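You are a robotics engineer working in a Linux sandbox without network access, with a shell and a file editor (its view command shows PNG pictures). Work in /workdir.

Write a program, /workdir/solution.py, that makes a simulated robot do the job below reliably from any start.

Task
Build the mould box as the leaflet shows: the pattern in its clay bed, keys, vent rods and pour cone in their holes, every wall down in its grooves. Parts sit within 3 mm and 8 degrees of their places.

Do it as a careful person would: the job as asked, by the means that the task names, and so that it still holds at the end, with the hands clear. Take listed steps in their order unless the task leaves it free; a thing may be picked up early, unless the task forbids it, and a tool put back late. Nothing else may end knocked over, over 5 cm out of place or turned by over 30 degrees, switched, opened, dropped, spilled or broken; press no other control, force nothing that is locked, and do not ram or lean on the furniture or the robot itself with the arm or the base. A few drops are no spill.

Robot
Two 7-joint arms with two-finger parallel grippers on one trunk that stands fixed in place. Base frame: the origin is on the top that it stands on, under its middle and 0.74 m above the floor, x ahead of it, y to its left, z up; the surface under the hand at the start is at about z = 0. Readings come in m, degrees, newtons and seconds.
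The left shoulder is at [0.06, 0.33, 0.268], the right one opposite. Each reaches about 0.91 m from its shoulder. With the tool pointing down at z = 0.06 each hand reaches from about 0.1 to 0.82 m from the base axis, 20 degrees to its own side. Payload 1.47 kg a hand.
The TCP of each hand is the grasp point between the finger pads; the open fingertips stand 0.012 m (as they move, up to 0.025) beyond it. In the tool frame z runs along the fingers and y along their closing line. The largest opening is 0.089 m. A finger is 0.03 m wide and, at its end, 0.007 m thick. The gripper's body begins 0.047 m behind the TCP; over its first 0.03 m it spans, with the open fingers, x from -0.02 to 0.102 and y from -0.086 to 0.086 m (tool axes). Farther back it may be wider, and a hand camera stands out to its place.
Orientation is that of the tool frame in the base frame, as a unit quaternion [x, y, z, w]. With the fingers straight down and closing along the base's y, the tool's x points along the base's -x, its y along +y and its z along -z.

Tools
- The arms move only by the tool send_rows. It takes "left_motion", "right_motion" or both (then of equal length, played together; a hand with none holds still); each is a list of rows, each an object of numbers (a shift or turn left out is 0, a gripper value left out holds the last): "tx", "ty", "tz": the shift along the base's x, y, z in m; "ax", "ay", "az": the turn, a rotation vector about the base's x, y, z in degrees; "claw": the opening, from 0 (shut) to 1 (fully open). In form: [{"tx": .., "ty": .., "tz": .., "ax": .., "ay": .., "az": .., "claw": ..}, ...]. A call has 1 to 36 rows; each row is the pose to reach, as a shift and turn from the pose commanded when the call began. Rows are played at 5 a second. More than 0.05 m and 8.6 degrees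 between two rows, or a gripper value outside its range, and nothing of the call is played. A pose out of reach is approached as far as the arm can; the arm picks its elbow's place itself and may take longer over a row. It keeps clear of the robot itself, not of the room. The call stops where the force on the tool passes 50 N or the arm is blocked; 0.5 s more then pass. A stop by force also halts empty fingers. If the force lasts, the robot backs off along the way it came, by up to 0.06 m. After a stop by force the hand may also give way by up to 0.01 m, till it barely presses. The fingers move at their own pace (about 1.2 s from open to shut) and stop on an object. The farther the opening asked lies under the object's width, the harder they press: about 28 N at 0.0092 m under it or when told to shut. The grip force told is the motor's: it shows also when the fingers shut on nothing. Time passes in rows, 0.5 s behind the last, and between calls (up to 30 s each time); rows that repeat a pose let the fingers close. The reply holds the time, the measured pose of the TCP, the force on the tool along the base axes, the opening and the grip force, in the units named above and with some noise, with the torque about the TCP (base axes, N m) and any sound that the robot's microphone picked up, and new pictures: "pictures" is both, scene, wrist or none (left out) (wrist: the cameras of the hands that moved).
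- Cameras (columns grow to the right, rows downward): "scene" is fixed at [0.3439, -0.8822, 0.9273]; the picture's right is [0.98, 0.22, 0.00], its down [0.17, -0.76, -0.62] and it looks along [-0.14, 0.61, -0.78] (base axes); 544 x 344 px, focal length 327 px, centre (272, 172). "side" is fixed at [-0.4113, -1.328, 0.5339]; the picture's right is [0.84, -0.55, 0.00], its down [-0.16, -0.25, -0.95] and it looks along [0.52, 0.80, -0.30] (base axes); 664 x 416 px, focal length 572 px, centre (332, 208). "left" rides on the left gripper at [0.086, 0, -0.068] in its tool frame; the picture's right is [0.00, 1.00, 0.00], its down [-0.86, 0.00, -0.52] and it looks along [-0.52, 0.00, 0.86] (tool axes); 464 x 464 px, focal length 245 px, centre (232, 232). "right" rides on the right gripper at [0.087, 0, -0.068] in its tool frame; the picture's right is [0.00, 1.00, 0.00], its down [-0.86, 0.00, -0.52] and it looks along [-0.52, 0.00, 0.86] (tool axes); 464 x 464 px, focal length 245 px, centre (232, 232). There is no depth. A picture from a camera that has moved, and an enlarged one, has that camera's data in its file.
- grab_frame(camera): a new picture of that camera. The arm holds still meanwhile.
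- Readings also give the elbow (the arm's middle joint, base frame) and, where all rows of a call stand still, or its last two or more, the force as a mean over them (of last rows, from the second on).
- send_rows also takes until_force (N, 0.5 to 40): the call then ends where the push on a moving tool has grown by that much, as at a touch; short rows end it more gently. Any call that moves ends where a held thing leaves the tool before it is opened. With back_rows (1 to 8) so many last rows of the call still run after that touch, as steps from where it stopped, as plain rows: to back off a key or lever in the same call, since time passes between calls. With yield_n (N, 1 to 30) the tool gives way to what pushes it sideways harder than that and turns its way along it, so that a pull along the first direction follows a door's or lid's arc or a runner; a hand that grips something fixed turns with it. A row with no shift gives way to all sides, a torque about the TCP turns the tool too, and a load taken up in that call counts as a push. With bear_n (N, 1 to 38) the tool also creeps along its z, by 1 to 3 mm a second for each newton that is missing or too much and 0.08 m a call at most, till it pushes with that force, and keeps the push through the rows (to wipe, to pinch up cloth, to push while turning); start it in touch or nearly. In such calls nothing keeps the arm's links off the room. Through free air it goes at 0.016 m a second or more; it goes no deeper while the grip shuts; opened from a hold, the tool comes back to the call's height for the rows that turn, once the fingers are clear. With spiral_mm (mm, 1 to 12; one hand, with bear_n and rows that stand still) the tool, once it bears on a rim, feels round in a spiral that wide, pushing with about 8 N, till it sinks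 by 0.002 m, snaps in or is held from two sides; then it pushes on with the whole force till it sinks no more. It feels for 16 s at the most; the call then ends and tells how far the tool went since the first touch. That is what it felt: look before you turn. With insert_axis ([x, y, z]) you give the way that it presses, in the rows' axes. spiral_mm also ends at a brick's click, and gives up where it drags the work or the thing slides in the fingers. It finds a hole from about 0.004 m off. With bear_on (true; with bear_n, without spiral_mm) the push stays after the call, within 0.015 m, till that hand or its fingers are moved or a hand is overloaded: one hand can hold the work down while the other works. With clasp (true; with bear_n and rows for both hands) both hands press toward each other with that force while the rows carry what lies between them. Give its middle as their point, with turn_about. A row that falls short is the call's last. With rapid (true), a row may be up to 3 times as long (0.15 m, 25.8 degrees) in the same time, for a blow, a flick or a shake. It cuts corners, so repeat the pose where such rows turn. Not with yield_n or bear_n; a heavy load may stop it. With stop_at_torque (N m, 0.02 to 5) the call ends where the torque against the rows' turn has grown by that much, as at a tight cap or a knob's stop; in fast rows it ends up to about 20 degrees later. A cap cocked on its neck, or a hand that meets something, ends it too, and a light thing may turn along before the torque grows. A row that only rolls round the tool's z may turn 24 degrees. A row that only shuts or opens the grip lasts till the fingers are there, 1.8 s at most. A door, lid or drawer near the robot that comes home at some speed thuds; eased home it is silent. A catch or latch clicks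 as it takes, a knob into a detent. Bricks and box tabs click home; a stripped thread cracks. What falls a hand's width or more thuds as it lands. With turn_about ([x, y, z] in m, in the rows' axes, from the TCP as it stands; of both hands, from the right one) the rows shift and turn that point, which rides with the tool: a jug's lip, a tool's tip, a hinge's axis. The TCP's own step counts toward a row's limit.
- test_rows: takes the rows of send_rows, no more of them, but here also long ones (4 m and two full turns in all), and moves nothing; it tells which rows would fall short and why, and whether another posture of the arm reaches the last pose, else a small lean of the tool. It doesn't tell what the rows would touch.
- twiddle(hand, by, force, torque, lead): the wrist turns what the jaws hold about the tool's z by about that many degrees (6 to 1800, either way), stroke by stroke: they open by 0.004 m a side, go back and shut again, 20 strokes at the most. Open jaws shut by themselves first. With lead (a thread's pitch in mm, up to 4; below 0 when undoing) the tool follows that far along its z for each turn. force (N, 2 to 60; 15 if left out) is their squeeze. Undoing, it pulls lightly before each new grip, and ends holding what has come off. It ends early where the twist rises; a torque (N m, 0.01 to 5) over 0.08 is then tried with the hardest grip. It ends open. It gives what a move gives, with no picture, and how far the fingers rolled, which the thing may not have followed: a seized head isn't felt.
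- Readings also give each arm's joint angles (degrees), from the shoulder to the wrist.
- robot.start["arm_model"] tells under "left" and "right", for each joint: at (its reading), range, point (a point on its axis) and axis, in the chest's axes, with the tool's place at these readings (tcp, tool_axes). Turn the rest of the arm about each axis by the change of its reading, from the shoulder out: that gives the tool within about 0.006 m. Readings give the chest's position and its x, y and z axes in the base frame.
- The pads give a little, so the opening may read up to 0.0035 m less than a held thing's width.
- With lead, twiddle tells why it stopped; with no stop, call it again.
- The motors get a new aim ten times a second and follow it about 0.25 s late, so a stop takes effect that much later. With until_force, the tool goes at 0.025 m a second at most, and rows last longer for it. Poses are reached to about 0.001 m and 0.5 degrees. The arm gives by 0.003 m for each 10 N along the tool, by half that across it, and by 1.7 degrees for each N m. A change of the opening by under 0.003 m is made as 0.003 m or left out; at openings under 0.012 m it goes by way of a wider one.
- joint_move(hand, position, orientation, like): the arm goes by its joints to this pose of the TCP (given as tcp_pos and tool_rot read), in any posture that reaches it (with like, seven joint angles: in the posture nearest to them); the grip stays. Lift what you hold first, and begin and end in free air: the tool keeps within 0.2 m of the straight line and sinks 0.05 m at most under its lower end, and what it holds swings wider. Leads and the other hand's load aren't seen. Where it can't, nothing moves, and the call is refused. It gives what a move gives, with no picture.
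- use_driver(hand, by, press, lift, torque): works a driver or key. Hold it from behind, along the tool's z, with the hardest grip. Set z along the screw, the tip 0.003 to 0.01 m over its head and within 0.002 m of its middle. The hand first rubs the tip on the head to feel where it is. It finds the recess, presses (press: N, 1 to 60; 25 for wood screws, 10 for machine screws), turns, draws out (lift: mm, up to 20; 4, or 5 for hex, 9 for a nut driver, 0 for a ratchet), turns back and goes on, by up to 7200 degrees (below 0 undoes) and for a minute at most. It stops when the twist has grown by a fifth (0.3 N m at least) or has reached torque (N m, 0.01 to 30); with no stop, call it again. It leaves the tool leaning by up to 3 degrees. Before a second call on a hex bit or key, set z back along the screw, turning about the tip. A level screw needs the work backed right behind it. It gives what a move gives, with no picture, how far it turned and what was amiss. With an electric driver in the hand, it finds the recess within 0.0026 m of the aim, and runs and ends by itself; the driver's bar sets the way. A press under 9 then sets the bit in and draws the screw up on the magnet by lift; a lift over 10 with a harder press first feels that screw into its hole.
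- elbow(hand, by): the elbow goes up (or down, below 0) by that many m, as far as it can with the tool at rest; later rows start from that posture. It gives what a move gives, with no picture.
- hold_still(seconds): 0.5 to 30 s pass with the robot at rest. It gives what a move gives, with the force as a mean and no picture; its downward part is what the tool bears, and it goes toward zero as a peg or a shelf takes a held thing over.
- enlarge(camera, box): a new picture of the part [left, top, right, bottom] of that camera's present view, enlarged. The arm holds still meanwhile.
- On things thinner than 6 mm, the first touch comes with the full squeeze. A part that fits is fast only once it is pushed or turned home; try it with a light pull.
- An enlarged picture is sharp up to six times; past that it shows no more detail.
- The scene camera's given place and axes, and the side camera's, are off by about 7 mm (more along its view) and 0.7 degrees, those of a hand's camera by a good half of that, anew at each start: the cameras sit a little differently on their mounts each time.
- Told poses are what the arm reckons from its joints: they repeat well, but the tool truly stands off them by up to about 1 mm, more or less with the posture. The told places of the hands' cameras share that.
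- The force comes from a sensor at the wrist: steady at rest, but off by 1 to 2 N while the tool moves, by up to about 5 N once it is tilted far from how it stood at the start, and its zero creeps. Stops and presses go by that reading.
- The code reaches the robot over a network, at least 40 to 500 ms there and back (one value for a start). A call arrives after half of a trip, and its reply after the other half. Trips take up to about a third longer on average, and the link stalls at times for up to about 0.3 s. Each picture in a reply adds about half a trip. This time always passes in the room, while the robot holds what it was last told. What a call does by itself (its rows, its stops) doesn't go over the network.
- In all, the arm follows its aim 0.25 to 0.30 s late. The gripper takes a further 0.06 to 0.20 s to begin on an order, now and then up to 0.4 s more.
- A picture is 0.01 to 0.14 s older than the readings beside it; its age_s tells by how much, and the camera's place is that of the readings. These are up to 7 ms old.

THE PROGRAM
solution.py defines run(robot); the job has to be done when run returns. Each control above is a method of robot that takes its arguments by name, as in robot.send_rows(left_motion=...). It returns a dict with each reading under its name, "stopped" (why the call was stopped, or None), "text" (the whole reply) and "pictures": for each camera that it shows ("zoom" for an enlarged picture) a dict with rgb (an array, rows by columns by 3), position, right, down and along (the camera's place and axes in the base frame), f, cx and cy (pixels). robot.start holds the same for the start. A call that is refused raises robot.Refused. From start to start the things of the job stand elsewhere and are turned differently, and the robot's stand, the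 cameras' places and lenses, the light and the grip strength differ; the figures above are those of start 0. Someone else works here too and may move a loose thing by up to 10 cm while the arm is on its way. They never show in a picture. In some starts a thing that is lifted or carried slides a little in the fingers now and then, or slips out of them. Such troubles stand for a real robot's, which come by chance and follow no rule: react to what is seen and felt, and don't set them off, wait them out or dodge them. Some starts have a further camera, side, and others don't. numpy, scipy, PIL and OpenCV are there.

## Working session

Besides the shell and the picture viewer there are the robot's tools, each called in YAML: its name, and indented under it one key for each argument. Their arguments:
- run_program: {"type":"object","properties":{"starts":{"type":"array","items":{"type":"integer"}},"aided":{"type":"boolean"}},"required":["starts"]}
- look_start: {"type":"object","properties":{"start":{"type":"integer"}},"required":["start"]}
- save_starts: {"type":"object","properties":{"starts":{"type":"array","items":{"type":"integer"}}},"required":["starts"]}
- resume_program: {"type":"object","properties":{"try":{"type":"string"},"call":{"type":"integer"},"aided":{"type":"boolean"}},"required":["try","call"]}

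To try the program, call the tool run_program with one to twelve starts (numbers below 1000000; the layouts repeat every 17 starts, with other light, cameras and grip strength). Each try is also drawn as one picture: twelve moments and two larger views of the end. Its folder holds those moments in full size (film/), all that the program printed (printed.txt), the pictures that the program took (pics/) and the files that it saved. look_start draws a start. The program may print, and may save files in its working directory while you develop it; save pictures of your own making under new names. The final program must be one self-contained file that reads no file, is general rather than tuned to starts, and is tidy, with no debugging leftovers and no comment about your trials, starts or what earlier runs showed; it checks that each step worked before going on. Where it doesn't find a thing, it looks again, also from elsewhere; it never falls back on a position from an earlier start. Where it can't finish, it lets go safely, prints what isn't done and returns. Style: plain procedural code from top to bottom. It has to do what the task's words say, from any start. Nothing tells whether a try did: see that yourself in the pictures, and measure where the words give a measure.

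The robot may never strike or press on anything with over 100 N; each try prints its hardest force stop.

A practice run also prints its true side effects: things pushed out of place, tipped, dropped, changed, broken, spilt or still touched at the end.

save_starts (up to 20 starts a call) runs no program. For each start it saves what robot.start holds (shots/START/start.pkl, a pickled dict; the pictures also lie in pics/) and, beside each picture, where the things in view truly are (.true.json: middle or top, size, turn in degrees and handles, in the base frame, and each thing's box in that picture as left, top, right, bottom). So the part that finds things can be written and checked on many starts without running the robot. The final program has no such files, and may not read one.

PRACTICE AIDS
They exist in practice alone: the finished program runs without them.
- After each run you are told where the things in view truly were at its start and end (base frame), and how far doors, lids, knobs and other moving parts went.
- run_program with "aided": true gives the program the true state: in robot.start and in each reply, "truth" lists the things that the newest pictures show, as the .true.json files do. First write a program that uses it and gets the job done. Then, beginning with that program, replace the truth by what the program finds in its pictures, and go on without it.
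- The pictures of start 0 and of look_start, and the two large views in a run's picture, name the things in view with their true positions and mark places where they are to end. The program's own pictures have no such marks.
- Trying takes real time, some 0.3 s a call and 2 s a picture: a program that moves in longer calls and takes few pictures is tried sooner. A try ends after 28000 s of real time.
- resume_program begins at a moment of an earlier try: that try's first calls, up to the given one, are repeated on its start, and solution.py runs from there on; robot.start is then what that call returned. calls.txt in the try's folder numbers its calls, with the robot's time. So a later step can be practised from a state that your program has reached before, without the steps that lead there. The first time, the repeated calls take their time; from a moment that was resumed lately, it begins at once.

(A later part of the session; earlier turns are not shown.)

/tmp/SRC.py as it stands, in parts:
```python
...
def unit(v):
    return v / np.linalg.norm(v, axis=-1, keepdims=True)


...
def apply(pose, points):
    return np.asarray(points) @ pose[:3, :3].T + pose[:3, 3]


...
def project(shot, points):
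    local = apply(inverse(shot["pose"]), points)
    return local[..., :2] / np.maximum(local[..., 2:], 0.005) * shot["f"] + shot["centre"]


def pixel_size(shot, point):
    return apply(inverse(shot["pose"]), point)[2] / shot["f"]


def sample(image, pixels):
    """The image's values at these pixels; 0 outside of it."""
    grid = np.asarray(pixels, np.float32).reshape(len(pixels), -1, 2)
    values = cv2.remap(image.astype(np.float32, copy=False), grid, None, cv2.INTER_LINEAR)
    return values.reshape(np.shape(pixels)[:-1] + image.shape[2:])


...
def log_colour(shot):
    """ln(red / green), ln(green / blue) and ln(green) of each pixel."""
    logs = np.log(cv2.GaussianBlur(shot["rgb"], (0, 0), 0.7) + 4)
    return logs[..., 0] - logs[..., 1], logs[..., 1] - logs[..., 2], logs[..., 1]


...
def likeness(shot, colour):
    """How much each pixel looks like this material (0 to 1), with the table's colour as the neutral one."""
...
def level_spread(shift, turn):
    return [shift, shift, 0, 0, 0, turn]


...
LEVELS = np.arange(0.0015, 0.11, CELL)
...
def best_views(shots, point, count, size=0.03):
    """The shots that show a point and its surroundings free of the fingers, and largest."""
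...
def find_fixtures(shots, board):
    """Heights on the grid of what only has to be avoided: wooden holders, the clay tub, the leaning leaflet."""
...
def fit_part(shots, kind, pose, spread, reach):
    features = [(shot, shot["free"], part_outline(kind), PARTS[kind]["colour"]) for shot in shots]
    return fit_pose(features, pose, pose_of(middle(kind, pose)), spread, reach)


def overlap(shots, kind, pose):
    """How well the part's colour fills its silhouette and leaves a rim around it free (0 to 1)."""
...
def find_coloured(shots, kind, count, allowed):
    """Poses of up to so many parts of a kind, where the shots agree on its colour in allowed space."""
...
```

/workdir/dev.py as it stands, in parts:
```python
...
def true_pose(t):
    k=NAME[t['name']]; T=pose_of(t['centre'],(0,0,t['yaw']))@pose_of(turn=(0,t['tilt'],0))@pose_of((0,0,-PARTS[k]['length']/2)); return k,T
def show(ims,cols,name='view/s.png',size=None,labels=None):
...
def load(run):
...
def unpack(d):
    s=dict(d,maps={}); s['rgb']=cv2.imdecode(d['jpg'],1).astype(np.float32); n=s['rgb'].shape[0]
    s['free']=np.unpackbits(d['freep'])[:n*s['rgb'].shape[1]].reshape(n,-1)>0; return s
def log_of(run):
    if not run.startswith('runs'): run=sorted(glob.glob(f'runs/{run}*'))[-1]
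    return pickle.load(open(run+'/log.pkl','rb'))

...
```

```bash
cd /workdir && cat src/g_plan.py src/h_job.py src/x_dev.py
```

```text
# ---------------------------------------------------------------- choosing grips

# Where the pads take a part: how high on it, and how far from the fingertips (mm); the play beside each pad (mm).
GRIPS = {"pattern": (49, 2.5, 7), "key": (19, 4, 6), "rod": (49, 11, 6), "cone": (53, 8, 6), "post": (77, 11, 6),
         "short wall": (61, 11, 5), "long wall": (61, 11, 5)}


def surface_points(pieces):
    points = []
    for piece in pieces:
        axes = [np.linspace(low, high, int((high - low) / CELL) + 2) for low, high in zip(piece.min(0), piece.max(0))]
        lattice = np.stack(np.meshgrid(*axes), -1).reshape(-1, 3)
        planes = ConvexHull(piece).equations
        height = (lattice @ planes[:, :3].T + planes[:, 3]).max(1)
        points += [piece, lattice[(height < 1e-6) & (height > -0.7 * CELL)]]
    return np.vstack(points)


@functools.lru_cache(None)
def surface_of(kind):
    return surface_points(BOARD_SHAPE if kind == "board" else PARTS[kind]["shape"])


def fixture_points(heights):
    """Points on the fixtures of a height map, and on the robot's own bases and mast."""
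    for middle_of_base, radius, height in [(SHOULDER[hand][:2], 0.064, 0.012) for hand in HANDS] + [((0, 0), 0.05, 0.3)]:
        heights = np.maximum(heights, height * (np.linalg.norm(GRID - middle_of_base, axis=2) < radius))
    points = [np.c_[GRID[heights > 0], heights[heights > 0]]]
    for level in np.arange(0.006, 0.3, 0.012):
        rim = (heights > level) & ~ndimage.binary_erosion(heights > level)
        points.append(np.c_[GRID[rim], np.full(rim.sum(), level)])
    return np.vstack(points)


def seat_of(job, place):
    return job["board"] @ place["pose"]


def standing_things(job):
    """Kind and pose of each part that lies about or is built in."""
    return ([(thing["kind"], thing["pose"]) for thing in job["things"]]
            + [(place["kind"], seat_of(job, place)) for place in job["places"] if place["filled"]])


def obstacles_near(job, point, but=None):
    """Points on what stands near a point, except the part with the pose but: those of the board, and the rest."""
    rest = [apply(pose, surface_of(kind)) for kind, pose in standing_things(job) if pose is not but]
    groups = apply(job["board"], surface_of("board")), np.vstack(rest + [job["fixtures"]])
    return [points[np.linalg.norm(points - point, axis=1) < 0.33] for points in groups]


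def clearance(points, pose, boxes, enough=0.012):
    """The distance from the boxes of a hand in this pose to the nearest point, up to enough."""
    local = apply(inverse(pose), points)
    corners = np.vstack(boxes)
    local = local[((local > corners.min(0) - enough) & (local < corners.max(0) + enough)).all(1)]
    gaps = [np.maximum(np.maximum(piece.min(0) - local, local - piece.max(0)), 0) for piece in boxes]
    return min(np.sqrt((gap ** 2).sum(1).min(initial=enough ** 2)) for gap in gaps)


def crowding(obstacles, pose, openings):
    """The cost of a hand's nearness to things; infinite where it would touch them or the table."""
    boxes = [piece for opening in openings for piece in hand_boxes(opening)]
    if apply(pose, np.vstack(boxes))[:, 2].min() < 0.0005:
        return np.inf
    board, rest = (clearance(points, pose, boxes) for points in obstacles)
    if min(board, rest) < 0.0005:
        return np.inf
    return 4 * (1 - rest / 0.012) ** 3 + (1 - board / 0.012) ** 3


def strain(hand, pose):
    """The cost of a pose for an arm; infinite where it can hardly be reached."""
    radius, bearing, _, turn, tilt = around_base(hand, pose)
    wrist, apart = (np.hypot(*(pose[:3, 3] - 0.24 * pose[:3, 2] - SHOULDER[arm])[:2]) for arm in (hand, other(hand)))
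    outward = pose[:2, 2] @ [np.cos(np.radians(bearing)), np.sin(np.radians(bearing))]
    if (not 0.155 < wrist < 0.74 or apart < 0.17 or abs(turn) > 150 or abs(bearing) > 125
            or pose[2, 2] > -0.25 or outward > 0.75):
        return np.inf
    return (3 * ramp(wrist, 0.23, 0.155) ** 2 + 3 * ramp(wrist, 0.6, 0.74) ** 2 + 3 * ramp(apart, 0.25, 0.17) ** 2
            + 3 * ramp(abs(turn), 80, 150) ** 3 + abs(turn) / 300 + abs(tilt) / 15)


def is_upright(pose):
    return pose[2, 2] > 0.999


def alike_poses(kind, pose):
    """The poses that such a part can't be told apart in."""
    if kind in ROUND and is_upright(pose):
        poses = [pose @ pose_of(turn=(0, 0, turn)) for turn in range(0, 360, 15)]
    elif kind in ROUND:
        level = pose_along(kind, apply(pose, [0, 0, PARTS[kind]["bulk"]]), pose[:3, 2])
        poses = [level, level @ pose_of(turn=(0, 0, 180))]
    else:
        poses = [pose] + [pose @ pose_of(turn=(0, 0, 180))] * (kind in WALLS)
    if kind not in ("pattern", "key", "cone") and not is_upright(pose):
        axis = unit(np.array([1, kind == "post", 0], float))
        poses += [alike @ pose_of((0, 0, PARTS[kind]["length"]), 180 * axis) for alike in poses]
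    return poses


def grips_for(kind):
    """Tool poses in a part's frame in which the hand may hold it, each with its cost."""
    height, depth, _ = np.array(GRIPS[kind]) * MM
    tip = fingertip(PARTS[kind]["width"])
    grips = []
    for tilt in (90, -90) if kind == "pattern" else (0, 20, -20, 35, -35):
        sideways = -0.009 * np.sign(tilt) * (kind == "key")
        for side in (0, 90, 180, 270) if kind == "post" else (0,):
            for along in (0, 0.026, -0.026) if kind in WALLS else (0,):
                grip = tool_pose((along, 0, height), side, tilt) @ pose_of((-sideways, 0, depth - tip))
                grips.append((grip, 20 * abs(along)))
    return grips


def openings_for(kind):
    return PARTS[kind]["width"], PARTS[kind]["width"] + 2 * GRIPS[kind][2] * MM


def release_gap(job, place, tool, opening):
    """How far above its seat a part has to be let go so that the fingertips stay over the clay."""
    fingers = [apply(inverse(job["board"]) @ tool, piece) for piece in finger_boxes(opening)]
    return max(0.0, CLAY_TOP + 0.001 - np.vstack(fingers)[:, 2].min())


def hover_over(kind, pose, tool):
    """The pose over a grip from which the hand looks at the part and comes down."""
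    top = np.vstack(placed_shape(kind, pose))[:, 2].max()
    tips = apply(tool, np.vstack(finger_boxes(PARTS[kind]["width"])))[:, 2].min()
    return shifted(tool, UP * (top + 0.035 - tips))


def hover_over_seat(place, tool):
    return shifted(tool, UP * max(place["depth"] + 0.02, 0.05 * (place["kind"] == "post")))


def plans_for(job, thing):
    """Ways to take a part to an open place, the cheapest first; the robot has not been asked about them yet."""
    kind = thing["kind"]
    openings = openings_for(kind)
    around = obstacles_near(job, thing["pose"][:3, 3], thing["pose"])
    around_board = obstacles_near(job, job["board"][:3, 3], thing["pose"])
    queue = []
    for hand, (grip, cost) in itertools.product(HANDS, grips_for(kind)):
        picks = [dict(pose=pose, pick=pose @ grip) for pose in alike_poses(kind, thing["pose"])]
        puts = [dict(place=place, seat=inverse(job["board"]) @ seat, put=seat @ grip) for place in job["places"]
                if place["kind"] == kind and not place["filled"] for seat in alike_poses(kind, seat_of(job, place))]
        picks = [dict(end, cost=strain(hand, end["pick"])) for end in picks]
        puts = [dict(end, cost=strain(hand, end["put"]) + (0 if kind not in ROUND else 0.3 * abs(
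            (job["board"][:3, 1] @ end["put"][:3, 1])) * (kind == "key"))) for end in puts]
        cost += 0.4 * (hand != job["working"])
        queue += [(cost + pick["cost"] + put["cost"], hand, grip, pick, put) for pick in picks for put in puts]
    queue = sorted((entry for entry in queue if entry[0] < np.inf), key=lambda entry: entry[0])
    ready = []
    for cost, hand, grip, pick, put in queue + [(np.inf, None, None, None, None)]:
        while ready and ready[0]["cost"] <= cost:
            yield ready.pop(0)
        if hand is None:
            break
        if "crowding" not in pick:
            pick["crowding"] = crowding(around, pick["pick"], openings[1:])
        if "crowding" not in put and pick["crowding"] < np.inf:
            put["gap"] = release_gap(job, put["place"], put["put"], openings[0])
            put["crowding"] = np.inf if put["gap"] > 0.4 * put["place"]["depth"] else crowding(
                around_board, shifted(put["put"], UP * put["gap"]), [openings[0], openings[0] + 0.006])
        total = cost + pick["crowding"] + put.get("crowding", np.inf)
        if total < np.inf:
            ready.append(dict(hand=hand, held=inverse(grip), pick=pick, put=put, cost=total + 300 * put["gap"]))
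            ready.sort(key=lambda plan: plan["cost"])


def choose_plan(job, thing):
    """The cheapest way to take a part to an open place that the arm can follow, or None."""
    kind, refused = thing["kind"], []
    for plan in plans_for(job, thing):
        hand, pick, put = plan["hand"], plan["pick"], plan["put"]
        if any(arm == hand and np.linalg.norm((pose - failed)[:3, 3]) < 0.03
               and np.linalg.norm(turn_of(pose @ inverse(failed))) < 17
               for arm, failed in refused for pose in (pick["pick"], put["put"])):
            continue
        if len(refused) > 40:
            break
        park(job, other(hand))
        over_part, over_seat = hover_over(kind, pick["pose"], pick["pick"]), hover_over_seat(put["place"], put["put"])
        fetch = route_from_here(job, hand, over_part) + straight(over_part, pick["pick"], 0.02)
        if "reach" not in pick:
            pick["reach"] = in_reach(job, hand, fetch, openings_for(kind)[1])
        bring = route(hand, over_part, over_seat) + straight(over_seat, put["put"], 0.02)
        if pick["reach"] and in_reach(job, hand, fetch + [over_part] + bring, openings_for(kind)[1]):
            return plan
        refused.append((hand, put["put"] if pick["reach"] else pick["pick"]))
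    return None


# ---------------------------------------------------------------- looking the table over

STATIONS = [(70, 0.37), (30, 0.37), (-10, 0.37), (-45, 0.37), (-72, 0.37), (-35, 0.55), (5, 0.53)]


def begin(robot):
    job = dict(robot=robot, now={}, mount={hand: np.eye(4) for hand in HANDS}, cast={hand: np.zeros(2) for hand in HANDS},
               board=None, things=[], working=None, holding=None)
    note(job, robot.start)
    job["bracket"] = {hand: inverse(told_pose(robot.start["pictures"][hand])) @ measured(job, hand) for hand in HANDS}
    job["places"] = [dict(kind=kind, pose=pose_of(np.array(foot) * MM, turn), depth=depth * MM, filled=False)
                     for kind, foot, turn, depth in PLACES]
    return job


def look_from_stations(job, hand):
    shots = []
    for bearing, radius in STATIONS:
        travel(job, hand, station(hand, bearing, radius), FULL_OPENING)
        shots.append(look(job, hand))
    return shots


def look_pose(hand, point, turn, height):
    """The hand over a point with the fingers down and turned so, and the point well in its camera's view."""
    pose = tool_pose((*point[:2], height), heading(point - SHOULDER[hand]) + turn)
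    return shifted(pose, -0.04 * pose[:3, 0])


def open_count(job, kind):
    return sum(place["kind"] == kind and not place["filled"] for place in job["places"])


def find_loose(job, shots, kind, allowed):
    if kind in WALLS:
        return []
    return [dict(kind=kind, pose=pose) for pose, _ in find_coloured(shots, kind, open_count(job, kind), allowed)]


def first_survey(job):
    for hand in sorted(HANDS, key=lambda hand: -SIDE[hand] * measured(job, hand)[1, 3]):
        park(job, hand)
    shots = []
    for hand in HANDS:
        own = look_from_stations(job, hand)
        job["cast"][hand][:] = table_cast(own)
        shots += own
        job["board"] = find_board(own) if job["board"] is None else job["board"]
        if job["board"] is None:
            raise Trouble("the board is not to be seen")
        close = []
        for turn in (-110, 0, 110):
            travel(job, hand, look_pose(hand, job["board"][:3, 3], turn * SIDE[hand], 0.2))
            close.append(look(job, hand))
        score = calibrate(job, hand, close)
        print('calibrated', hand, round(score, 2), (job["mount"][hand][:3, 3] / MM).round(1), turn_of(job["mount"][hand]).round(2))  #dev
        if score < 0.6:
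            raise Trouble("the board does not look as expected")
        for shot in own:
            shot["pose"] = shot["told"] @ job["mount"][hand]
        shots += close
        job["working"] = hand
    heights = find_fixtures(shots, job["board"])
    job["fixtures"] = fixture_points(heights)
    job["allowed"] = (heights < 0.03)[..., None] & (LEVELS > 0)
    job["things"] = [thing for kind in PARTS for thing in find_loose(job, shots, kind, job["allowed"])]
    job["things"] += [dict(kind=kind, pose=pose) for kind, pose, _ in find_walls(shots, {kind: 2 for kind in WALLS}, job["allowed"])]


# ---------------------------------------------------------------- picking a part up

def with_grooves(shot, pose):
    """A post's pose, turned so that its grooves lie where the picture shows notches in its end."""
    end = 0.088 if apply(inverse(pose), shot["pose"][:3, 3])[2] > 0.044 else 0.0

    def tone(points):
        return np.log(sample(shot["rgb"], project(shot, apply(turned, [(x * MM, y * MM, end) for x, y in points]))) + 8)

    notches = []
    for turn in (0, 90, 180, 270):
        turned = pose @ pose_of(turn=(0, 0, turn))
        face = np.median(tone([(0, 0), (3, 0), (9, 8), (9, -8), (3, 5), (3, -5)]), axis=0)
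        notches.append(np.linalg.norm(tone(itertools.product((8, 9.5, 11), (-1.8, 0, 1.8))) - face, axis=1).mean())
    pairs = np.minimum(notches, np.roll(notches, -1))
    print('   notches', np.round(notches, 2))  #dev
    return pose @ pose_of(turn=(0, 0, 90 * pairs.argmax()))


def check_thing(job, hand, thing):
    """Looks at a part from where the hand is and corrects its pose; returns whether it is there."""
    kind, shot = thing["kind"], look(job, hand)
    pose = thing["pose"].copy()
    if kind == "pattern":
        pose = pose_along(kind, np.r_[apply(pose, [0, 0, PARTS[kind]["bulk"]])[:2], 0.028], unit(pose[:3, 2] * (1, 1, 0)))
    if kind == "rod":
        pose[2, 3] = 0.006
    turning = 0 if kind in ROUND and is_upright(pose) else 10
    pose, score = fit_part([shot], kind, pose, level_spread(0.006, turning), 0.006)
    fill = overlap([shot], kind, pose)
    DEV('check', shot=shot, kind=kind, before=thing["pose"], pose=pose, score=score, fill=fill)  #dev
    if score < 0.5:
        return False
    thing["pose"] = with_grooves(shot, pose) if kind == "post" else pose
    return True


def nearest_alike(kind, pose, like):
    """Of the poses that a part can't be told apart in, the one nearest to like."""
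    if kind in ROUND and is_upright(pose):
        return shifted(like, pose[:3, 3] - like[:3, 3])
    return min(alike_poses(kind, pose), key=lambda alike: np.linalg.norm(turn_of(inverse(like) @ alike)))


def approach(job, thing):
    """Brings a hand over a part, sees it there, and returns the plan for it."""
    kind, plan = thing["kind"], None
    for _ in range(4):
        plan = plan or choose_plan(job, thing)
        if plan is None:
            raise Trouble(f"no way to grip the {kind}")
        hand, planned = plan["hand"], plan["pick"]["pose"]
        DEV('plan', kind=kind, plan=plan)  #dev
        travel(job, hand, hover_over(kind, planned, plan["pick"]["pick"]), openings_for(kind)[1])
        job["working"] = hand
        if not check_thing(job, hand, thing):
            raise Trouble(f"the {kind} is not where it was")
        pose = nearest_alike(kind, thing["pose"], planned)
        change = inverse(planned) @ pose
        if np.linalg.norm(change[:3, 3]) < 0.003 and np.linalg.norm(turn_of(change)) < 5:
            plan["pick"].update(pose=pose, pick=pose @ inverse(plan["held"]))
            return plan
        plan = None
    raise Trouble(f"the {kind} does not keep still")


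def is_holding(job, hand, kind):
    return abs(opening_of(job, hand) - PARTS[kind]["width"] + 0.0005) < 0.003


def pick_up(job, thing, plan):
    hand, kind, pick = plan["hand"], thing["kind"], plan["pick"]["pick"]
    over = hover_over(kind, plan["pick"]["pose"], pick)
    move(job, hand, shifted(over, -0.025 * UP))
    if feel(job, hand, pick, 5):
        move(job, hand, over)
        raise Trouble(f"the fingers met something beside the {kind}")
    change = inverse(measured(job, hand)) @ pick
    plan["held"] = pose_of(change[:3, 3] * (1, 0, 1), turn_of(change) * (0, 1, 0)) @ plan["held"]
    set_opening(job, hand, 0.0)
    DEV('gripped', hand=hand, change=change)  #dev
    if not is_holding(job, hand, kind):
        set_opening(job, hand, openings_for(kind)[1])
        move(job, hand, over)
        raise Trouble(f"the fingers missed the {kind}")
    job["things"] = [another for another in job["things"] if another is not thing]
    start = measured(job, hand)
    follow(job, hand, straight(start, shifted(start, 0.03 * UP), 0.01))


# ---------------------------------------------------------------- putting a part in its place

def board_features(job, shot, hidden):
    """What shows where the board is: its clay, its plate and its posts, as far as other parts leave them free."""
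    parts = standing_things(job) + list(hidden)
    pieces = [piece for kind, pose in parts for piece in placed_shape(kind, pose)]
    usable = shot["free"] & ~covered(shot, pieces, 1.0)
    clay = [apply(job["board"], piece) for piece in BOARD_SHAPE[1:]]
    features = [(shot, usable, clay_edges, "green"),
                (shot, usable & ~covered(shot, clay, 1.0), outline_of(BOARD_SHAPE[:1]), "dark")]
    walls = [piece for kind, pose in parts if kind in WALLS for piece in placed_shape(kind, pose)]
    for place in job["places"]:
        if place["kind"] == "post" and place["filled"]:
            upper = apply(place["pose"], box((-12.9, 12.9), (-12.9, 12.9), (14, 88)))
            features.append((shot, shot["free"] & ~covered(shot, walls, 1.0), outline_of([upper]), "orange"))
    return features


def check_board(job, shot, hidden=()):
    """Corrects the board's pose from a shot."""
    features = board_features(job, shot, hidden)
    pose, score = fit_pose(features, job["board"], job["board"], level_spread(0.001, 0.5), 0.002)
    DEV('board', shot=shot, before=job["board"], pose=pose, score=score, hidden=hidden, things=[dict(t) for t in job["things"]], places=[dict(p) for p in job["places"]])  #dev
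    if score < 0.4:
        raise Trouble("the board is not where it was")
    job["board"] = pose


def check_held(job, shot, kind, held):
    """The pose of the held part in the tool's frame, as an enlarged picture shows it."""
    close = look_closer(job, shot, np.vstack(placed_shape(kind, shot["tool"] @ held)))
    tool = close["tool"]
    pivot = tool @ pose_of((0, 0, fingertip(PARTS[kind]["width"]) - GRIPS[kind][1] * MM))
    pose, score = fit_pose([(close, np.ones_like(close["free"]), part_outline(kind), PARTS[kind]["colour"])], tool @ held,
                           pivot, [0.001, 0.0003, 0.0005, 0.3, 1.0, 0.3], 0.004)
    DEV('held', shot=close, kind=kind, before=tool @ held, pose=pose, score=score, pivot=pivot)  #dev
    return held


def put_in(job, kind, plan):
    hand, place = plan["hand"], plan["put"]["place"]
    travel(job, hand, hover_over_seat(place, plan["put"]["put"]))
    if not is_holding(job, hand, kind):
        raise Trouble(f"the {kind} slipped out of the fingers")
    shot = look(job, hand)
    check_board(job, shot, [(kind, shot["tool"] @ plan["held"])])
    held = check_held(job, shot, kind, plan["held"])
    home = job["board"] @ plan["put"]["seat"] @ inverse(held)
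    gap = release_gap(job, place, home, PARTS[kind]["width"])
    settle(job, hand, shifted(home, UP * (place["depth"] + 0.003)))
    goal = shifted(home, UP * (gap or -0.015))
    met = feel(job, hand, goal, 8)
    short = measured(job, hand)[2, 3] - home[2, 3] - gap
    DEV('put', hand=hand, kind=kind, home=home, met=met, short=short)  #dev
    set_opening(job, hand, PARTS[kind]["width"] + 0.006)
    start = measured(job, hand)
    move(job, hand, shifted(start, UP * 0.06))
    place["filled"] = True
    DEV('after', shot=look(job, hand), kind=kind, seat=seat_of(job, place))  #dev


def run(robot):
    job = begin(robot)
    DEV('begin', job=job)  #dev
    first_survey(job)
    DEV('survey')  #dev
    for kind in PARTS:
        for thing in [thing for thing in job["things"] if thing["kind"] == kind]:
            try:
                plan = approach(job, thing)
                pick_up(job, thing, plan)
                put_in(job, kind, plan)
            except Trouble as trouble:
                print(trouble)
                DEV('trouble')  #dev
    for hand in HANDS:
        park(job, hand)


import pickle, time
_LOG = []
_J = {}
_NAME = {'small bottle pattern': 'pattern', 'mould key': 'key', 'vent rod': 'rod', 'pour cone': 'cone', 'corner post': 'post', 'short box wall': 'short wall', 'long box wall': 'long wall'}
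def _pack(s):
    d = {k: v for k, v in s.items() if k not in ('maps', 'rgb', 'free')}
    d['jpg'] = cv2.imencode('.jpg', s['rgb'].astype(np.uint8), [cv2.IMWRITE_JPEG_QUALITY, 97, cv2.IMWRITE_JPEG_SAMPLING_FACTOR, cv2.IMWRITE_JPEG_SAMPLING_FACTOR_444])[1]
    d['freep'] = np.packbits(s['free']); return d
def _d(a, b, frame=None):
    R = np.eye(3) if frame is None else frame[:3, :3]
    o = b[:3, 3] if frame is None else frame[:3, 3]
    m = a @ inverse(b)
    return f"{((apply(m, o) - o) @ R / MM).round(1).tolist()} {(turn_of(m) @ R).round(1).tolist()}"
def _true(kind, pose):
    ts = [t for t in _J.get('truth') or [] if _NAME.get(t['name']) == kind]
    if not ts: return ''
    c = middle(kind, pose); t = min(ts, key=lambda t: np.linalg.norm(t['centre'] - c))
    return f"true-est {((t['centre'] - c) / MM).round(1).tolist()} tilt {t['tilt']}"
class _Spy:
    def __init__(s, robot): s.r = robot; s.Refused = robot.Refused; s.start = robot.start; _J['n'] = 0; _J['truth'] = robot.start.get('truth')
    def __getattr__(s, name):
        def call(**kw):
            _J['n'] += 1
            r = getattr(s.r, name)(**kw)
            if r.get('truth') and r.get('pictures'): _J['truth'] = r['truth']
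            if 't' in r: _J['t'] = r['t']
            if name != 'test_rows' and any(w in r['text'] for w in ('sound', 'thud', 'heard', 'click', 'left the', 'leaves')): print('   !!', _J['n'], name, r['stopped'], [l for l in r['text'].split('\n') if any(w in l for w in ('sound', 'thud', 'heard', 'click'))])
            elif r.get('stopped') and 'as was asked' not in r['stopped']: print('   !!', _J['n'], name, r['stopped'])
            return r
        return call
def DEV(tag, **kw):
    if tag == 'begin': _J['job'] = kw['job']; return
    job = _J['job']; head = f"[{_J['n']} t{_J.get('t', 0):.0f}] {tag}"
    k = kw.get('kind')
    if tag == 'survey':
        print(head, len(job['things']), 'cpu', round(time.process_time()))
        for t in job['things']:
            if not is_upright(t['pose']) and t['kind'] != 'pattern': print('   not upright', t['kind'], t['pose'][:3, 3].round(3), t['pose'][:3, 2].round(2))
        kw = dict(things=[dict(t) for t in job['things']], board=job['board'], fixtures=job['fixtures'].astype(np.float16))
    elif tag == 'plan':
        p = kw['plan']; print(head, k, p['hand'], 'cost %.1f' % p['cost'], around_base(p['hand'], p['pick']['pick']).round(2).tolist(), '->', around_base(p['hand'], p['put']['put']).round(2).tolist()); kw = {}
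    elif tag == 'check': print(head, _d(kw['pose'], kw['before']), 'q %.2f %.2f' % (kw['score'], kw['fill']), _true(k, kw['pose']))
    elif tag == 'gripped': print(head, opening_of(job, kw['hand']), job['now'][kw['hand'] + '_gripper_force'], _d(kw['change'], np.eye(4)))
    elif tag == 'board': print(head, _d(kw['pose'], kw['before']), 'q %.2f' % kw['score'])
    elif tag == 'held': print(head, _d(kw['pose'], kw['before'], kw['pivot']), 'q %.2f' % kw['score'], _true(k, kw['before']))
    elif tag == 'put': print(head, kw['met'], 'short %.1f' % (kw['short'] / MM), _d(measured(job, kw['hand']), kw['home']), job['now'][kw['hand'] + '_ft_force'])
    elif tag == 'after': print(head, _true(k, kw['seat']))
    else: print(head, {a: (np.round(b, 4).tolist() if isinstance(b, (float, np.ndarray)) and np.size(b) < 9 else b) for a, b in kw.items() if isinstance(b, (str, int, float, bool)) or (isinstance(b, np.ndarray) and b.size < 9)})
    for a, b in list(kw.items()):
        if a == 'shot': kw[a] = _pack(b)
        if a == 'shots': kw[a] = [_pack(s) for s in b]
    _LOG.append(dict(kw, tag=tag, n=_J['n'], truth=_J['truth'], now=dict(job['now'])))
_look0 = look_from_stations
def look_from_stations(job, hand, *a):
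    shots = _look0(job, hand, *a); _J.setdefault('st', []).extend(shots); return shots
_cal0 = calibrate
def calibrate(job, hand, shots):
    _J.setdefault('st', []).extend(shots); return _cal0(job, hand, shots)
_fix0 = find_fixtures
def find_fixtures(shots, board):
    _J.pop('st', None); DEV('stations', shots=shots, board=board); return _fix0(shots, board)
_run0 = run
def run(robot):
    try: _run0(_Spy(robot))
    finally:
        print('calls', _J['n'], 't', _J.get('t'), 'cpu', round(time.process_time()))
        pickle.dump(_LOG, open('log.pkl', 'wb'))
```

```bash
cd /workdir && cat t5.py t6.py dev.py build.py ed.py v1.py
```

```text
from dev import *
from multiprocessing import Pool
import io,contextlib
def one(r):
  out=io.StringIO()
  with contextlib.redirect_stdout(out):
    L=log_of(r); l=[l for l in L if l['tag']=='stations'][int(sys.argv[1])]; shots=[unpack(s) for s in l['shots']]
    if r.startswith('011'):
        M=pickle.load(open('mounts011.pkl','rb'))
        for s in shots: s['pose']=s['told']@M[int(r[9:]),s['hand']]
    heights=find_fixtures(shots,l['board']); allowed=(heights<0.03)[...,None]&(LEVELS>0)
    print('==',r)
    for kind in list(PARTS)[:5]:
        n=sum(p[0]==kind for p in PLACES); t=time.time()
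        F=find_coloured(shots,kind,n,allowed)
        C=[compare(kind,p,l['truth']) for p in F]
        print(kind,len(F),'/',n,'max',max(np.abs(c[0]).max() for c in C),[c for c in C if np.abs(c[0]).max()>2.5 or c[1]>5],'%.0fs'%(time.time()-t),end='; ')
    print()
    print([(k[0],compare(k,p,l['truth'])[0]) for k,p in find_walls(shots,{k:2 for k in WALLS},allowed)])
if __name__=='__main__':
    cv2.setNumThreads(1)
    for o in Pool(4).map(one,sys.argv[2:]): print(o,end='')
from dev import *
np.set_printoptions(linewidth=200,suppress=True)
def ends_of(outline):
    def ends(shot, pose):
        points, normals = outline(shot, pose)
        keep = np.abs(normals[:, 1]) > 0.6
        return points[keep], normals[keep]
    return ends
def see(close, kind, pose):
    tool=close['tool']; ahead=unit(np.cross(tool[:3,1],-UP))
    pivot=pose_of(apply(tool,[0,0,0.015])); pivot[:3,:3]=np.c_[ahead,np.cross(-UP,ahead),-UP]
    O=[outline_of(PARTS[kind]['shape'])]+[face_of(kind,UP)]*(kind in WALLS)+[face_of(kind,tool[:3,0])]*(kind=='post')
    U=close['free']|True
    fits=[]
    for slide in np.arange(0,.03,.004):
        p,s=fit_pose([(close,U,ends_of(o),PARTS[kind]['colour']) for o in O],shifted(pose,-UP*slide),pivot,[.0005,0,.002,0,0,0],.003)
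        fits.append((round(s,2),p,round((pose[2,3]-p[2,3])*1000,1)))
    s,p,sl=max(fits,key=lambda f:f[0]-.002*abs(f[2]))
    p2,s2=fit_pose([(close,U,o,PARTS[kind]['colour']) for o in O],shifted(pose,-UP*sl*MM),pivot,[.0005,.0003,.001,.2,.4,.2],.002)
    return p2,s2,pivot,[(f[0],float(f[2])) for f in fits]
M=pickle.load(open('mounts011.pkl','rb'))
R={}
for r in (0,2,3,4,5,6):
    L=log_of(f'011_start{r}')
    for l in L:
        if l['tag']=='held':
            s=unpack(l['shot']); k=l['kind']; s['pose']=s['told']@M[r,s['hand']]
            p,sc,pv,al=see(s,k,l['before'])
            c=compare(k,l['before'],l['truth'])
            if np.abs(c[0]).max()>50: c=([0,0,0],)
            m=inverse(pv)@p@inverse(l['before'])@pv
            R.setdefault(k,[]).append(np.r_[m[:3,3]*1000-(0,0,c[0][2]),turn_of(m),sc])
            if abs(c[0][2])>2 or abs(m[2,3])>.0018: print(r,l['n'],k[:6],(m[:3,3]*1000).round(1),turn_of(m).round(1),'true',c[0][2],al[:6])
for k,v in R.items(): print(k,len(v),np.mean(v,0).round(2),np.std(v,0).round(2),np.min(v,0)[-1].round(2))
import pickle,glob,sys,time
import numpy as np
from PIL import Image
SRC=''.join(open(f).read() for f in sorted(glob.glob('/workdir/src/[a-w]_*.py')))
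exec(compile(SRC,'SRC','exec'))
open('/tmp/SRC.py','w').write(SRC)
NAME={'small bottle pattern':'pattern','mould key':'key','vent rod':'rod','pour cone':'cone','corner post':'post','short box wall':'short wall','long box wall':'long wall'}
def true_pose(t):
    k=NAME[t['name']]; T=pose_of(t['centre'],(0,0,t['yaw']))@pose_of(turn=(0,t['tilt'],0))@pose_of((0,0,-PARTS[k]['length']/2)); return k,T
def show(ims,cols,name='view/s.png',size=None,labels=None):
    out=[]
    for i,im in enumerate(ims):
        im=np.asarray(im)
        if im.ndim==2: im=np.dstack([im*255.]*3)
        im=np.clip(im,0,255).astype(np.uint8)
        if size: im=cv2.resize(im,(size,int(size*im.shape[0]/im.shape[1])),interpolation=cv2.INTER_AREA if size<im.shape[1] else cv2.INTER_CUBIC)
        im=np.ascontiguousarray(im)
        if labels: cv2.putText(im,str(labels[i]),(3,13),0,0.42,(255,255,0),1,cv2.LINE_AA)
        out.append(im)
    while len(out)%cols: out.append(out[0]*0)
    Image.fromarray(np.vstack([np.hstack(out[i:i+cols]) for i in range(0,len(out),cols)])).save(name)
RUNS=['runs/008_start13']+[f'runs/009_start{s}' for s in (17,18,20,25,27,29)]
def load(run):
    L=pickle.load(open(run+'/log.pkl','rb'))
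    job=dict(mount={h:np.eye(4) for h in HANDS},cast={h:np.zeros(2) for h in HANDS})
    st=L[0]['start']; job['now']=st; job['bracket']={h:inverse(told_pose(st['pictures'][h]))@measured(job,h) for h in HANDS}
    shots=[]
    for l in L:
        if 'st' not in l: shots.append(None); continue
        job['now']=l['st']; s=make_shot(job,l['hand'],l['pic']); s['tag']=l['tag']; s['truth']=l.get('truth'); shots.append(s)
    return job,L,shots
def set_cast(job,shots):
    g=np.array([(x,y,0) for x in np.arange(.15,.5,.01) for y in np.arange(-.4,.4,.01)])
    for h in HANDS:
        v=[]
        for t in shots:
            if t and t['hand']==h and t['f']<300:
                a,bb,l=log_colour(t); uv=project(t,g); ok=sample(t['free'],uv)>.99; v.append(np.c_[sample(a,uv),sample(bb,uv)][ok])
        if v: job['cast'][h][:]=np.median(np.vstack(v),0)
def draw(shot,pose,outline,colour,reach=0.001,k=2,crop=None,gain=1.3):
    im=cv2.resize(np.clip(shot['rgb']*gain,0,255).astype(np.uint8),None,fx=k,fy=k,interpolation=cv2.INTER_CUBIC)
    pts,n=outline; uv=project(shot,apply(pose,pts))
    off,w=trace(shot,uv,n,max(2,reach/pixel_size(shot,pose[:3,3])),colour,np.ones_like(shot['free']))
    for p,ww in zip(uv,w):
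        cv2.circle(im,tuple(np.int32(((p+.5)*k-.5)*16)),10,(255,255,0) if ww>.25 else (255,0,255),-1,cv2.LINE_AA,4)
    if crop:
        c=((uv.min(0)+uv.max(0))/2*k).astype(int); r=int(np.ptp(uv,axis=0).max()*k*crop/2)+4
        im=cv2.getRectSubPix(im,(2*r,2*r),tuple(map(float,c)))
    return im
def compare(kind,pose,truth):
    best=None
    for t in truth:
        if NAME.get(t['name'])==kind:
            k,T=true_pose(t); d=(middle(k,pose)-middle(k,T))*1000
            a=np.degrees(np.arccos(np.clip(pose[:3,2]@T[:3,2],-1,1)))
            y=heading(pose[:3,0])-t['yaw']; y=(y+45)%90-45 if kind=='post' else (y+90)%180-90 if kind in WALLS else 0
            if best is None or np.linalg.norm(d)<best[0]: best=(np.linalg.norm(d),d.round(1).tolist(),round(float(a),1),round(float(y),1))
    return best[1:] if best else None
def unpack(d):
    s=dict(d,maps={}); s['rgb']=cv2.imdecode(d['jpg'],1).astype(np.float32); n=s['rgb'].shape[0]
    s['free']=np.unpackbits(d['freep'])[:n*s['rgb'].shape[1]].reshape(n,-1)>0; return s
def log_of(run):
    if not run.startswith('runs'): run=sorted(glob.glob(f'runs/{run}*'))[-1]
    return pickle.load(open(run+'/log.pkl','rb'))

def draw_features(F,pose,k=2,gain=1.3):
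    s=F[0][0]; im=cv2.resize(np.clip(s['rgb']*gain,0,255).astype(np.uint8),None,fx=k,fy=k,interpolation=cv2.INTER_CUBIC)
    for shot,usable,outline,colour in F:
        m=match_edges(shot,pose,outline(shot,pose),colour,.001,usable)
        if m:
            for p,ww,e in zip(project(shot,apply(pose,m['points'])),m['weights'],misfit(m,pose)):
                cv2.circle(im,tuple(np.int32(((p+.5)*k-.5)*16)),12,(255,0,255) if ww<.25 else (255,255,0) if abs(e)<.0005 else (0,255,255),-1,cv2.LINE_AA,4)
    return im
import glob,sys
src=''.join(open(f).read() for f in sorted(glob.glob('/workdir/src/[a-w]_*.py')))
if 'dev' in sys.argv[1:]:
    src+=open('/workdir/src/x_dev.py').read()
    for f in sys.argv[2:]: src+='\n'+open(f).read()
else: src=''.join(l for l in src.splitlines(True) if not l.rstrip().endswith('#dev'))
compile(src,'solution.py','exec'); open('/workdir/solution.py','w').write(src); print(len(src.splitlines()),'lines')
def sub(f,*pairs):
    p='/workdir/src/'+f+'.py' if '.' not in f else '/workdir/'+f; s=open(p).read()
    for a,b in zip(pairs[::2],pairs[1::2]):
        assert a in s,('missing',f,a[:70]); s=s.replace(a,b)
    open(p,'w').write(s)
def between(f,start,end,new):
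    p='/workdir/src/'+f+'.py'; s=open(p).read(); a=s.index(start); b=len(s) if end is None else s.index(end,a+1)
    open(p,'w').write(s[:a]+new+s[b:])
from dev import *
L=log_of(sys.argv[1]); tags=sys.argv[2].split(','); sel=eval('slice('+sys.argv[3]+')') if ',' in sys.argv[3] else eval(sys.argv[3]); cols=int(sys.argv[4]); size=int(sys.argv[5])
E=[l for l in L if l['tag'] in tags]; E=E[sel] if isinstance(sel,slice) else [l for l in E if sel[0]<=l['n']<=sel[1]]
ims=[];lab=[]
for l in E:
    s=unpack(l['shot']); crop=None
    if l['tag']=='board':
        job=dict(board=l['pose'],things=l['things'],places=l['places']); im=draw_features(board_features(job,s,l['hidden']),l['pose'])
    elif 'pose' in l: im=draw(s,l['pose'],part_outline(l['kind'])(s,l['pose']),PARTS[l['kind']]['colour'],crop=1.5 if l['tag']=='check' else None,k=3 if l['tag']=='check' else 2)
    else: im=s['rgb']*1.3
    ims.append(im); lab.append(f"{l['n']} {l['tag']}")
show(ims,cols,size=size,labels=lab)
```

```bash
cd /workdir && sed -i 's/max(np.abs(c\[0\]).max() for c in C)/max([np.abs(c[0]).max() for c in C]+[0])/' t5.py && time python3 t5.py 0 011_start{0,2,3,4,5,6} 2>&1 | cut -c1-420
```

```text
== 011_start0
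pattern 1 / 1 max 0.9 [([0.9, 0.0, 0.0], 84.0, 0.0)] 5s; key 4 / 4 max 1.4 [] 6s; rod 2 / 2 max 0.5 [] 6s; cone 1 / 1 max 0.8 [] 5s; post 4 / 4 max 1.2 [] 5s; 
   wall short wall [0.112 0.085] [0.97, 0.99] [1.05, 0.98]
   wall short wall [0.147 0.07 ] [1.0, 0.99] [1.04, 0.98]
   wall long wall [0.183 0.056] [0.96, 0.99] [0.82, 0.98]
   wall long wall [0.218 0.042] [0.97, 1.0] [0.72, 0.85]
[('s', [-0.6, 0.3, -0.0]), ('s', [-0.7, -0.2, -0.0]), ('l', [34.8, -13.3, -0.0]), ('l', [-0.4, 0.9, -0.0])]
== 011_start2
pattern 1 / 1 max 0.9 [([-0.9, 0.2, 0.0], 83.9, 0.0)] 5s; key 4 / 4 max 2.5 [] 8s; rod 2 / 2 max 1.3 [] 6s; cone 1 / 1 max 1.0 [] 8s; post 4 / 4 max 1.2 [] 5s; 
   wall long wall [0.309 0.101] [0.87, 0.97] [1.0, 0.96]
   wall long wall [0.273 0.114] [0.87, 1.0] [1.0, 0.93]
   wall short wall [0.203 0.141] [0.87, 0.55] [1.0, 0.67]
   wall short wall [0.238 0.128] [1.0, 0.59] [0.97, 0.63]
[('s', [-1.1, -0.4, -0.0]), ('s', [-0.3, -0.9, -0.0]), ('l', [-0.6, -1.0, -0.0]), ('l', [34.6, -14.1, -0.0])]
== 011_start3
pattern 1 / 1 max 0.4 [([-0.4, -0.2, 0.0], 84.1, 0.0)] 5s; key 4 / 4 max 1.6 [] 7s; rod 2 / 2 max 0.3 [] 6s; cone 1 / 1 max 0.3 [] 5s; post 4 / 4 max 0.9 [] 5s; 
   wall long wall [0.309 0.065] [0.98, 1.0] [0.99, 1.01]
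   wall long wall [0.274 0.081] [0.98, 1.0] [0.99, 0.98]
   wall short wall [0.205 0.113] [0.98, 0.59] [0.99, 0.64]
   wall short wall [0.239 0.097] [1.0, 0.59] [0.97, 0.63]
[('s', [-0.9, -0.8, -0.0]), ('s', [-0.3, -1.1, -0.0]), ('l', [34.5, -16.5, -0.0]), ('l', [-0.2, -0.7, -0.0])]
== 011_start4
pattern 1 / 1 max 0.8 [([-0.8, 0.4, 0.0], 83.7, 0.0)] 5s; key 4 / 4 max 1.8 [] 8s; rod 0 / 2 max 0 [] 6s; cone 1 / 1 max 0.4 [] 5s; post 4 / 4 max 1.3 [] 6s; 
   wall long wall [0.351 0.225] [1.0, 0.99] [0.92, 0.95]
   wall short wall [0.313 0.226] [1.0, 0.99] [0.92, 0.92]
   wall long wall [0.389 0.224] [0.95, 0.99] [0.88, 0.92]
   wall short wall [0.275 0.227] [0.95, 0.62] [0.88, 0.6]
[('s', [-1.1, -0.8, -0.0]), ('s', [-1.0, -0.5, -0.0]), ('l', [36.8, -0.9, -0.0]), ('l', [-1.1, 0.0, -0.0])]
== 011_start5
pattern 1 / 1 max 0.2 [([0.2, -0.2, 0.0], 84.2, 0.0)] 3s; key 4 / 4 max 0.9 [] 3s; rod 2 / 2 max 0.3 [] 3s; cone 1 / 1 max 0.5 [] 2s; post 4 / 4 max 0.7 [] 3s; 
   wall long wall [0.338 0.414] [0.98, 1.0] [0.97, 1.05]
   wall long wall [0.302 0.403] [0.99, 0.99] [0.9, 0.94]
   wall short wall [0.266 0.392] [0.99, 0.61] [0.9, 0.66]
   wall short wall [0.229 0.381] [0.97, 0.63] [0.88, 0.59]
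[('s', [0.5, -0.0, -0.0]), ('s', [0.4, -0.1, -0.0]), ('l', [36.1, 11.1, -0.0]), ('l', [-0.2, 0.0, -0.0])]
== 011_start6
pattern 1 / 1 max 0.7 [([-0.7, 0.7, 0.0], 84.0, 0.0)] 3s; key 4 / 4 max 1.3 [] 3s; rod 2 / 2 max 1.0 [] 3s; cone 1 / 1 max 1.3 [] 2s; post 4 / 4 max 1.4 [] 3s; 
   wall long wall [0.262 0.254] [0.98, 1.0] [0.79, 0.9]
   wall long wall [0.226 0.242] [0.99, 0.94] [0.79, 0.86]
   wall short wall [0.19  0.231] [0.99, 0.64] [0.79, 0.54]
   wall short wall [0.154 0.219] [0.78, 0.01] [0.63, 0.52]
[('s', [-1.1, -0.2, -0.0]), ('s', [-0.3, -0.9, -0.0]), ('l', [35.0, 11.0, -0.0]), ('l', [-0.9, -0.6, -0.0])]
real	1m0.472s
user	1m57.463s
sys	0m1.389s
```

```bash
cd /workdir && cat > t9.py <<'E'
from dev import *
r='011_start4'
L=log_of(r); l=[l for l in L if l['tag']=='stations'][0]; shots=[unpack(s) for s in l['shots']]
M=pickle.load(open('mounts011.pkl','rb'))
for s in shots: s['pose']=s['told']@M[int(r[9:]),s['hand']]
heights=find_fixtures(shots,l['board']); allowed=(heights<0.03)[...,None]&(LEVELS>0)
p0=pose_from_cloud
def pose_from_cloud(shots,kind,cloud):
    r=p0(shots,kind,cloud); print(cloud.mean(0).round(3),len(cloud),r[0][:3,3].round(3),r[0][:3,2].round(2),round(r[1],2)); return r
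import dev; dev.pose_from_cloud=pose_from_cloud
print([t['centre'] for t in l['truth'] if 'rod' in t['name']])
print(len(dev.find_coloured(shots,'rod',2,allowed)))
ims=[]
for t in l['truth']:
    if 'rod' in t['name']:
        k,T=true_pose(t); V=best_views(shots,np.array(t['centre']),5,.03)
        print(fit_part(V,'rod',T,level_spread(.003,0),.004)[1],overlap(V,'rod',T))
        for s in V:
            c=project(s,np.array(t['centre']))
            ims.append(cv2.getRectSubPix(np.uint8(np.clip(s['rgb']*1.3,0,255)),(60,60),tuple(map(float,c))))
        for s in V:
            c=project(s,np.array(t['centre']))
            ims.append(cv2.getRectSubPix(likeness(s,'brass'),(60,60),tuple(map(float,c))))
show(ims,10,size=140)
E
python3 t9.py
```

```text
[[0.346, -0.31, 0.036], [0.346, -0.355, 0.036]]
[ 0.345 -0.31   0.053] 14 [ 0.346 -0.31   0.006] [0. 0. 1.] 0.42
[ 0.345 -0.356  0.057] 8 [ 0.346 -0.355  0.006] [0. 0. 1.] 0.4
[ 0.345 -0.312  0.025] 14 [ 0.346 -0.31   0.006] [0. 0. 1.] 0.42
[ 0.345 -0.356  0.033] 21 [ 0.346 -0.355  0.006] [0. 0. 1.] 0.4
[ 0.346 -0.319  0.045] 8 [ 0.346 -0.31   0.006] [0. 0. 1.] 0.42
[ 0.344 -0.299  0.07 ] 8 [ 0.344 -0.307  0.006] [0. 0. 1.] 0.29
0
0.4854271441698074 0.2459294875091412
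0.46182893216609955 0.20650321203315114
```

View /workdir/view/s.png

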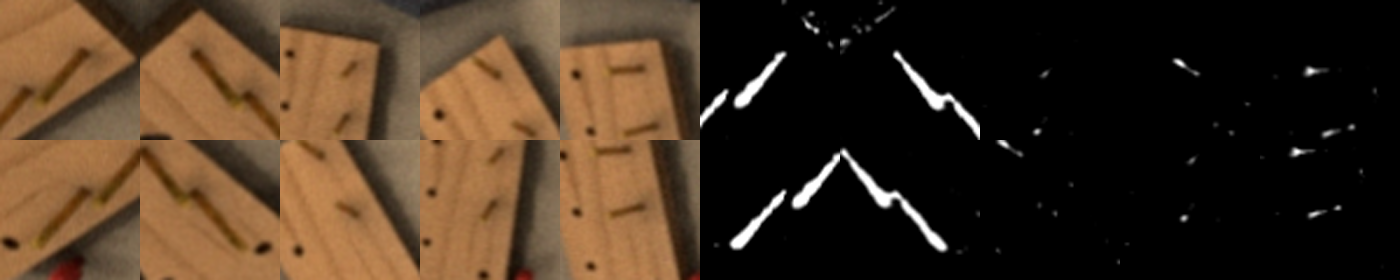

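```bash
cd /workdir && cat > t9.py <<'E'
from dev import *
np.set_printoptions(linewidth=200,suppress=True)
M=pickle.load(open('mounts011.pkl','rb'))
for r in (0,2,3,4,5,6):
  L=log_of(f'011_start{r}'); l=[l for l in L if l['tag']=='stations'][0]; shots=[unpack(s) for s in l['shots']]
  for s in shots: s['pose']=s['told']@M[r,s['hand']]
  t=[t for t in l['truth'] if 'rod' in t['name']][0]
  k,T=true_pose(t); V=best_views(shots,np.array(t['centre']),5,.03)
  for s in V[::2]:
    a,b,li=log_colour(s); a=a-s['cast'][0]; b=b-s['cast'][1]; li=li-np.percentile(li[s['free']],60)
    uv=project(s,apply(T,[(0,0,z) for z in np.arange(.02,.055,.005)])); d=unit(uv[-1]-uv[0]); n=np.array([-d[1],d[0]])
    pr=np.array([[sample(m,uv+n*o).mean() for m in (a,b,li)] for o in np.arange(-3,3.1,.5)]); i=pr[:,1].argmax()
    bg=np.array([[sample(m,uv+n*o).mean() for m in (a,b,li)] for o in (-8,8)]).mean(0)
    print(r,s['hand'],round(pixel_size(s,T[:3,3])*1000,2),pr[i].round(2),round(pr[i][1]-1.8*pr[i][0],2),'bg',bg.round(2),round(bg[1]-1.8*bg[0],2))
E
python3 t9.py
```

```text
0 right 1.16 [ 0.35  1.26 -0.74] 0.63 bg [ 0.2   0.22 -0.04] -0.14
0 left 1.07 [ 0.32  1.2  -0.59] 0.62 bg [ 0.18  0.21 -0.15] -0.12
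0 right 2.01 [ 0.39  0.84 -0.86] 0.14 bg [ 0.2   0.21 -0.13] -0.15
2 right 1.85 [ 0.33  0.77 -0.71] 0.18 bg [ 0.18  0.2  -0.23] -0.13
2 right 1.97 [ 0.3   0.84 -0.71] 0.29 bg [ 0.19  0.2  -0.14] -0.15
2 right 1.93 [ 0.34  0.88 -0.93] 0.27 bg [ 0.18  0.2  -0.31] -0.13
3 right 1.16 [ 0.33  1.21 -0.67] 0.62 bg [ 0.2   0.22 -0.02] -0.14
3 right 1.26 [ 0.35  1.15 -0.72] 0.51 bg [ 0.2   0.25 -0.09] -0.12
3 right 1.95 [ 0.31  0.59 -0.6 ] 0.03 bg [ 0.19  0.22 -0.05] -0.13
4 right 1.28 [ 0.33  1.   -0.62] 0.41 bg [ 0.2   0.22 -0.06] -0.13
4 right 1.96 [ 0.28  0.52 -0.46] 0.01 bg [ 0.2   0.22 -0.05] -0.13
4 right 1.88 [ 0.31  0.56 -0.65] 0.01 bg [ 0.2   0.21 -0.12] -0.15
5 right 1.58 [ 0.28  0.73 -0.56] 0.23 bg [ 0.16  0.18 -0.28] -0.1
5 right 1.83 [ 0.29  0.55 -0.7 ] 0.03 bg [ 0.19  0.23 -0.22] -0.12
5 left 1.67 [ 0.35  0.88 -0.86] 0.25 bg [ 0.18  0.21 -0.21] -0.12
6 right 1.09 [ 0.33  1.25 -0.61] 0.66 bg [0.19 0.22 0.01] -0.12
6 right 1.82 [ 0.32  0.73 -0.67] 0.15 bg [ 0.19  0.21 -0.07] -0.14
6 right 1.64 [ 0.37  0.93 -0.71] 0.26 bg [ 0.18  0.21 -0.15] -0.11
```

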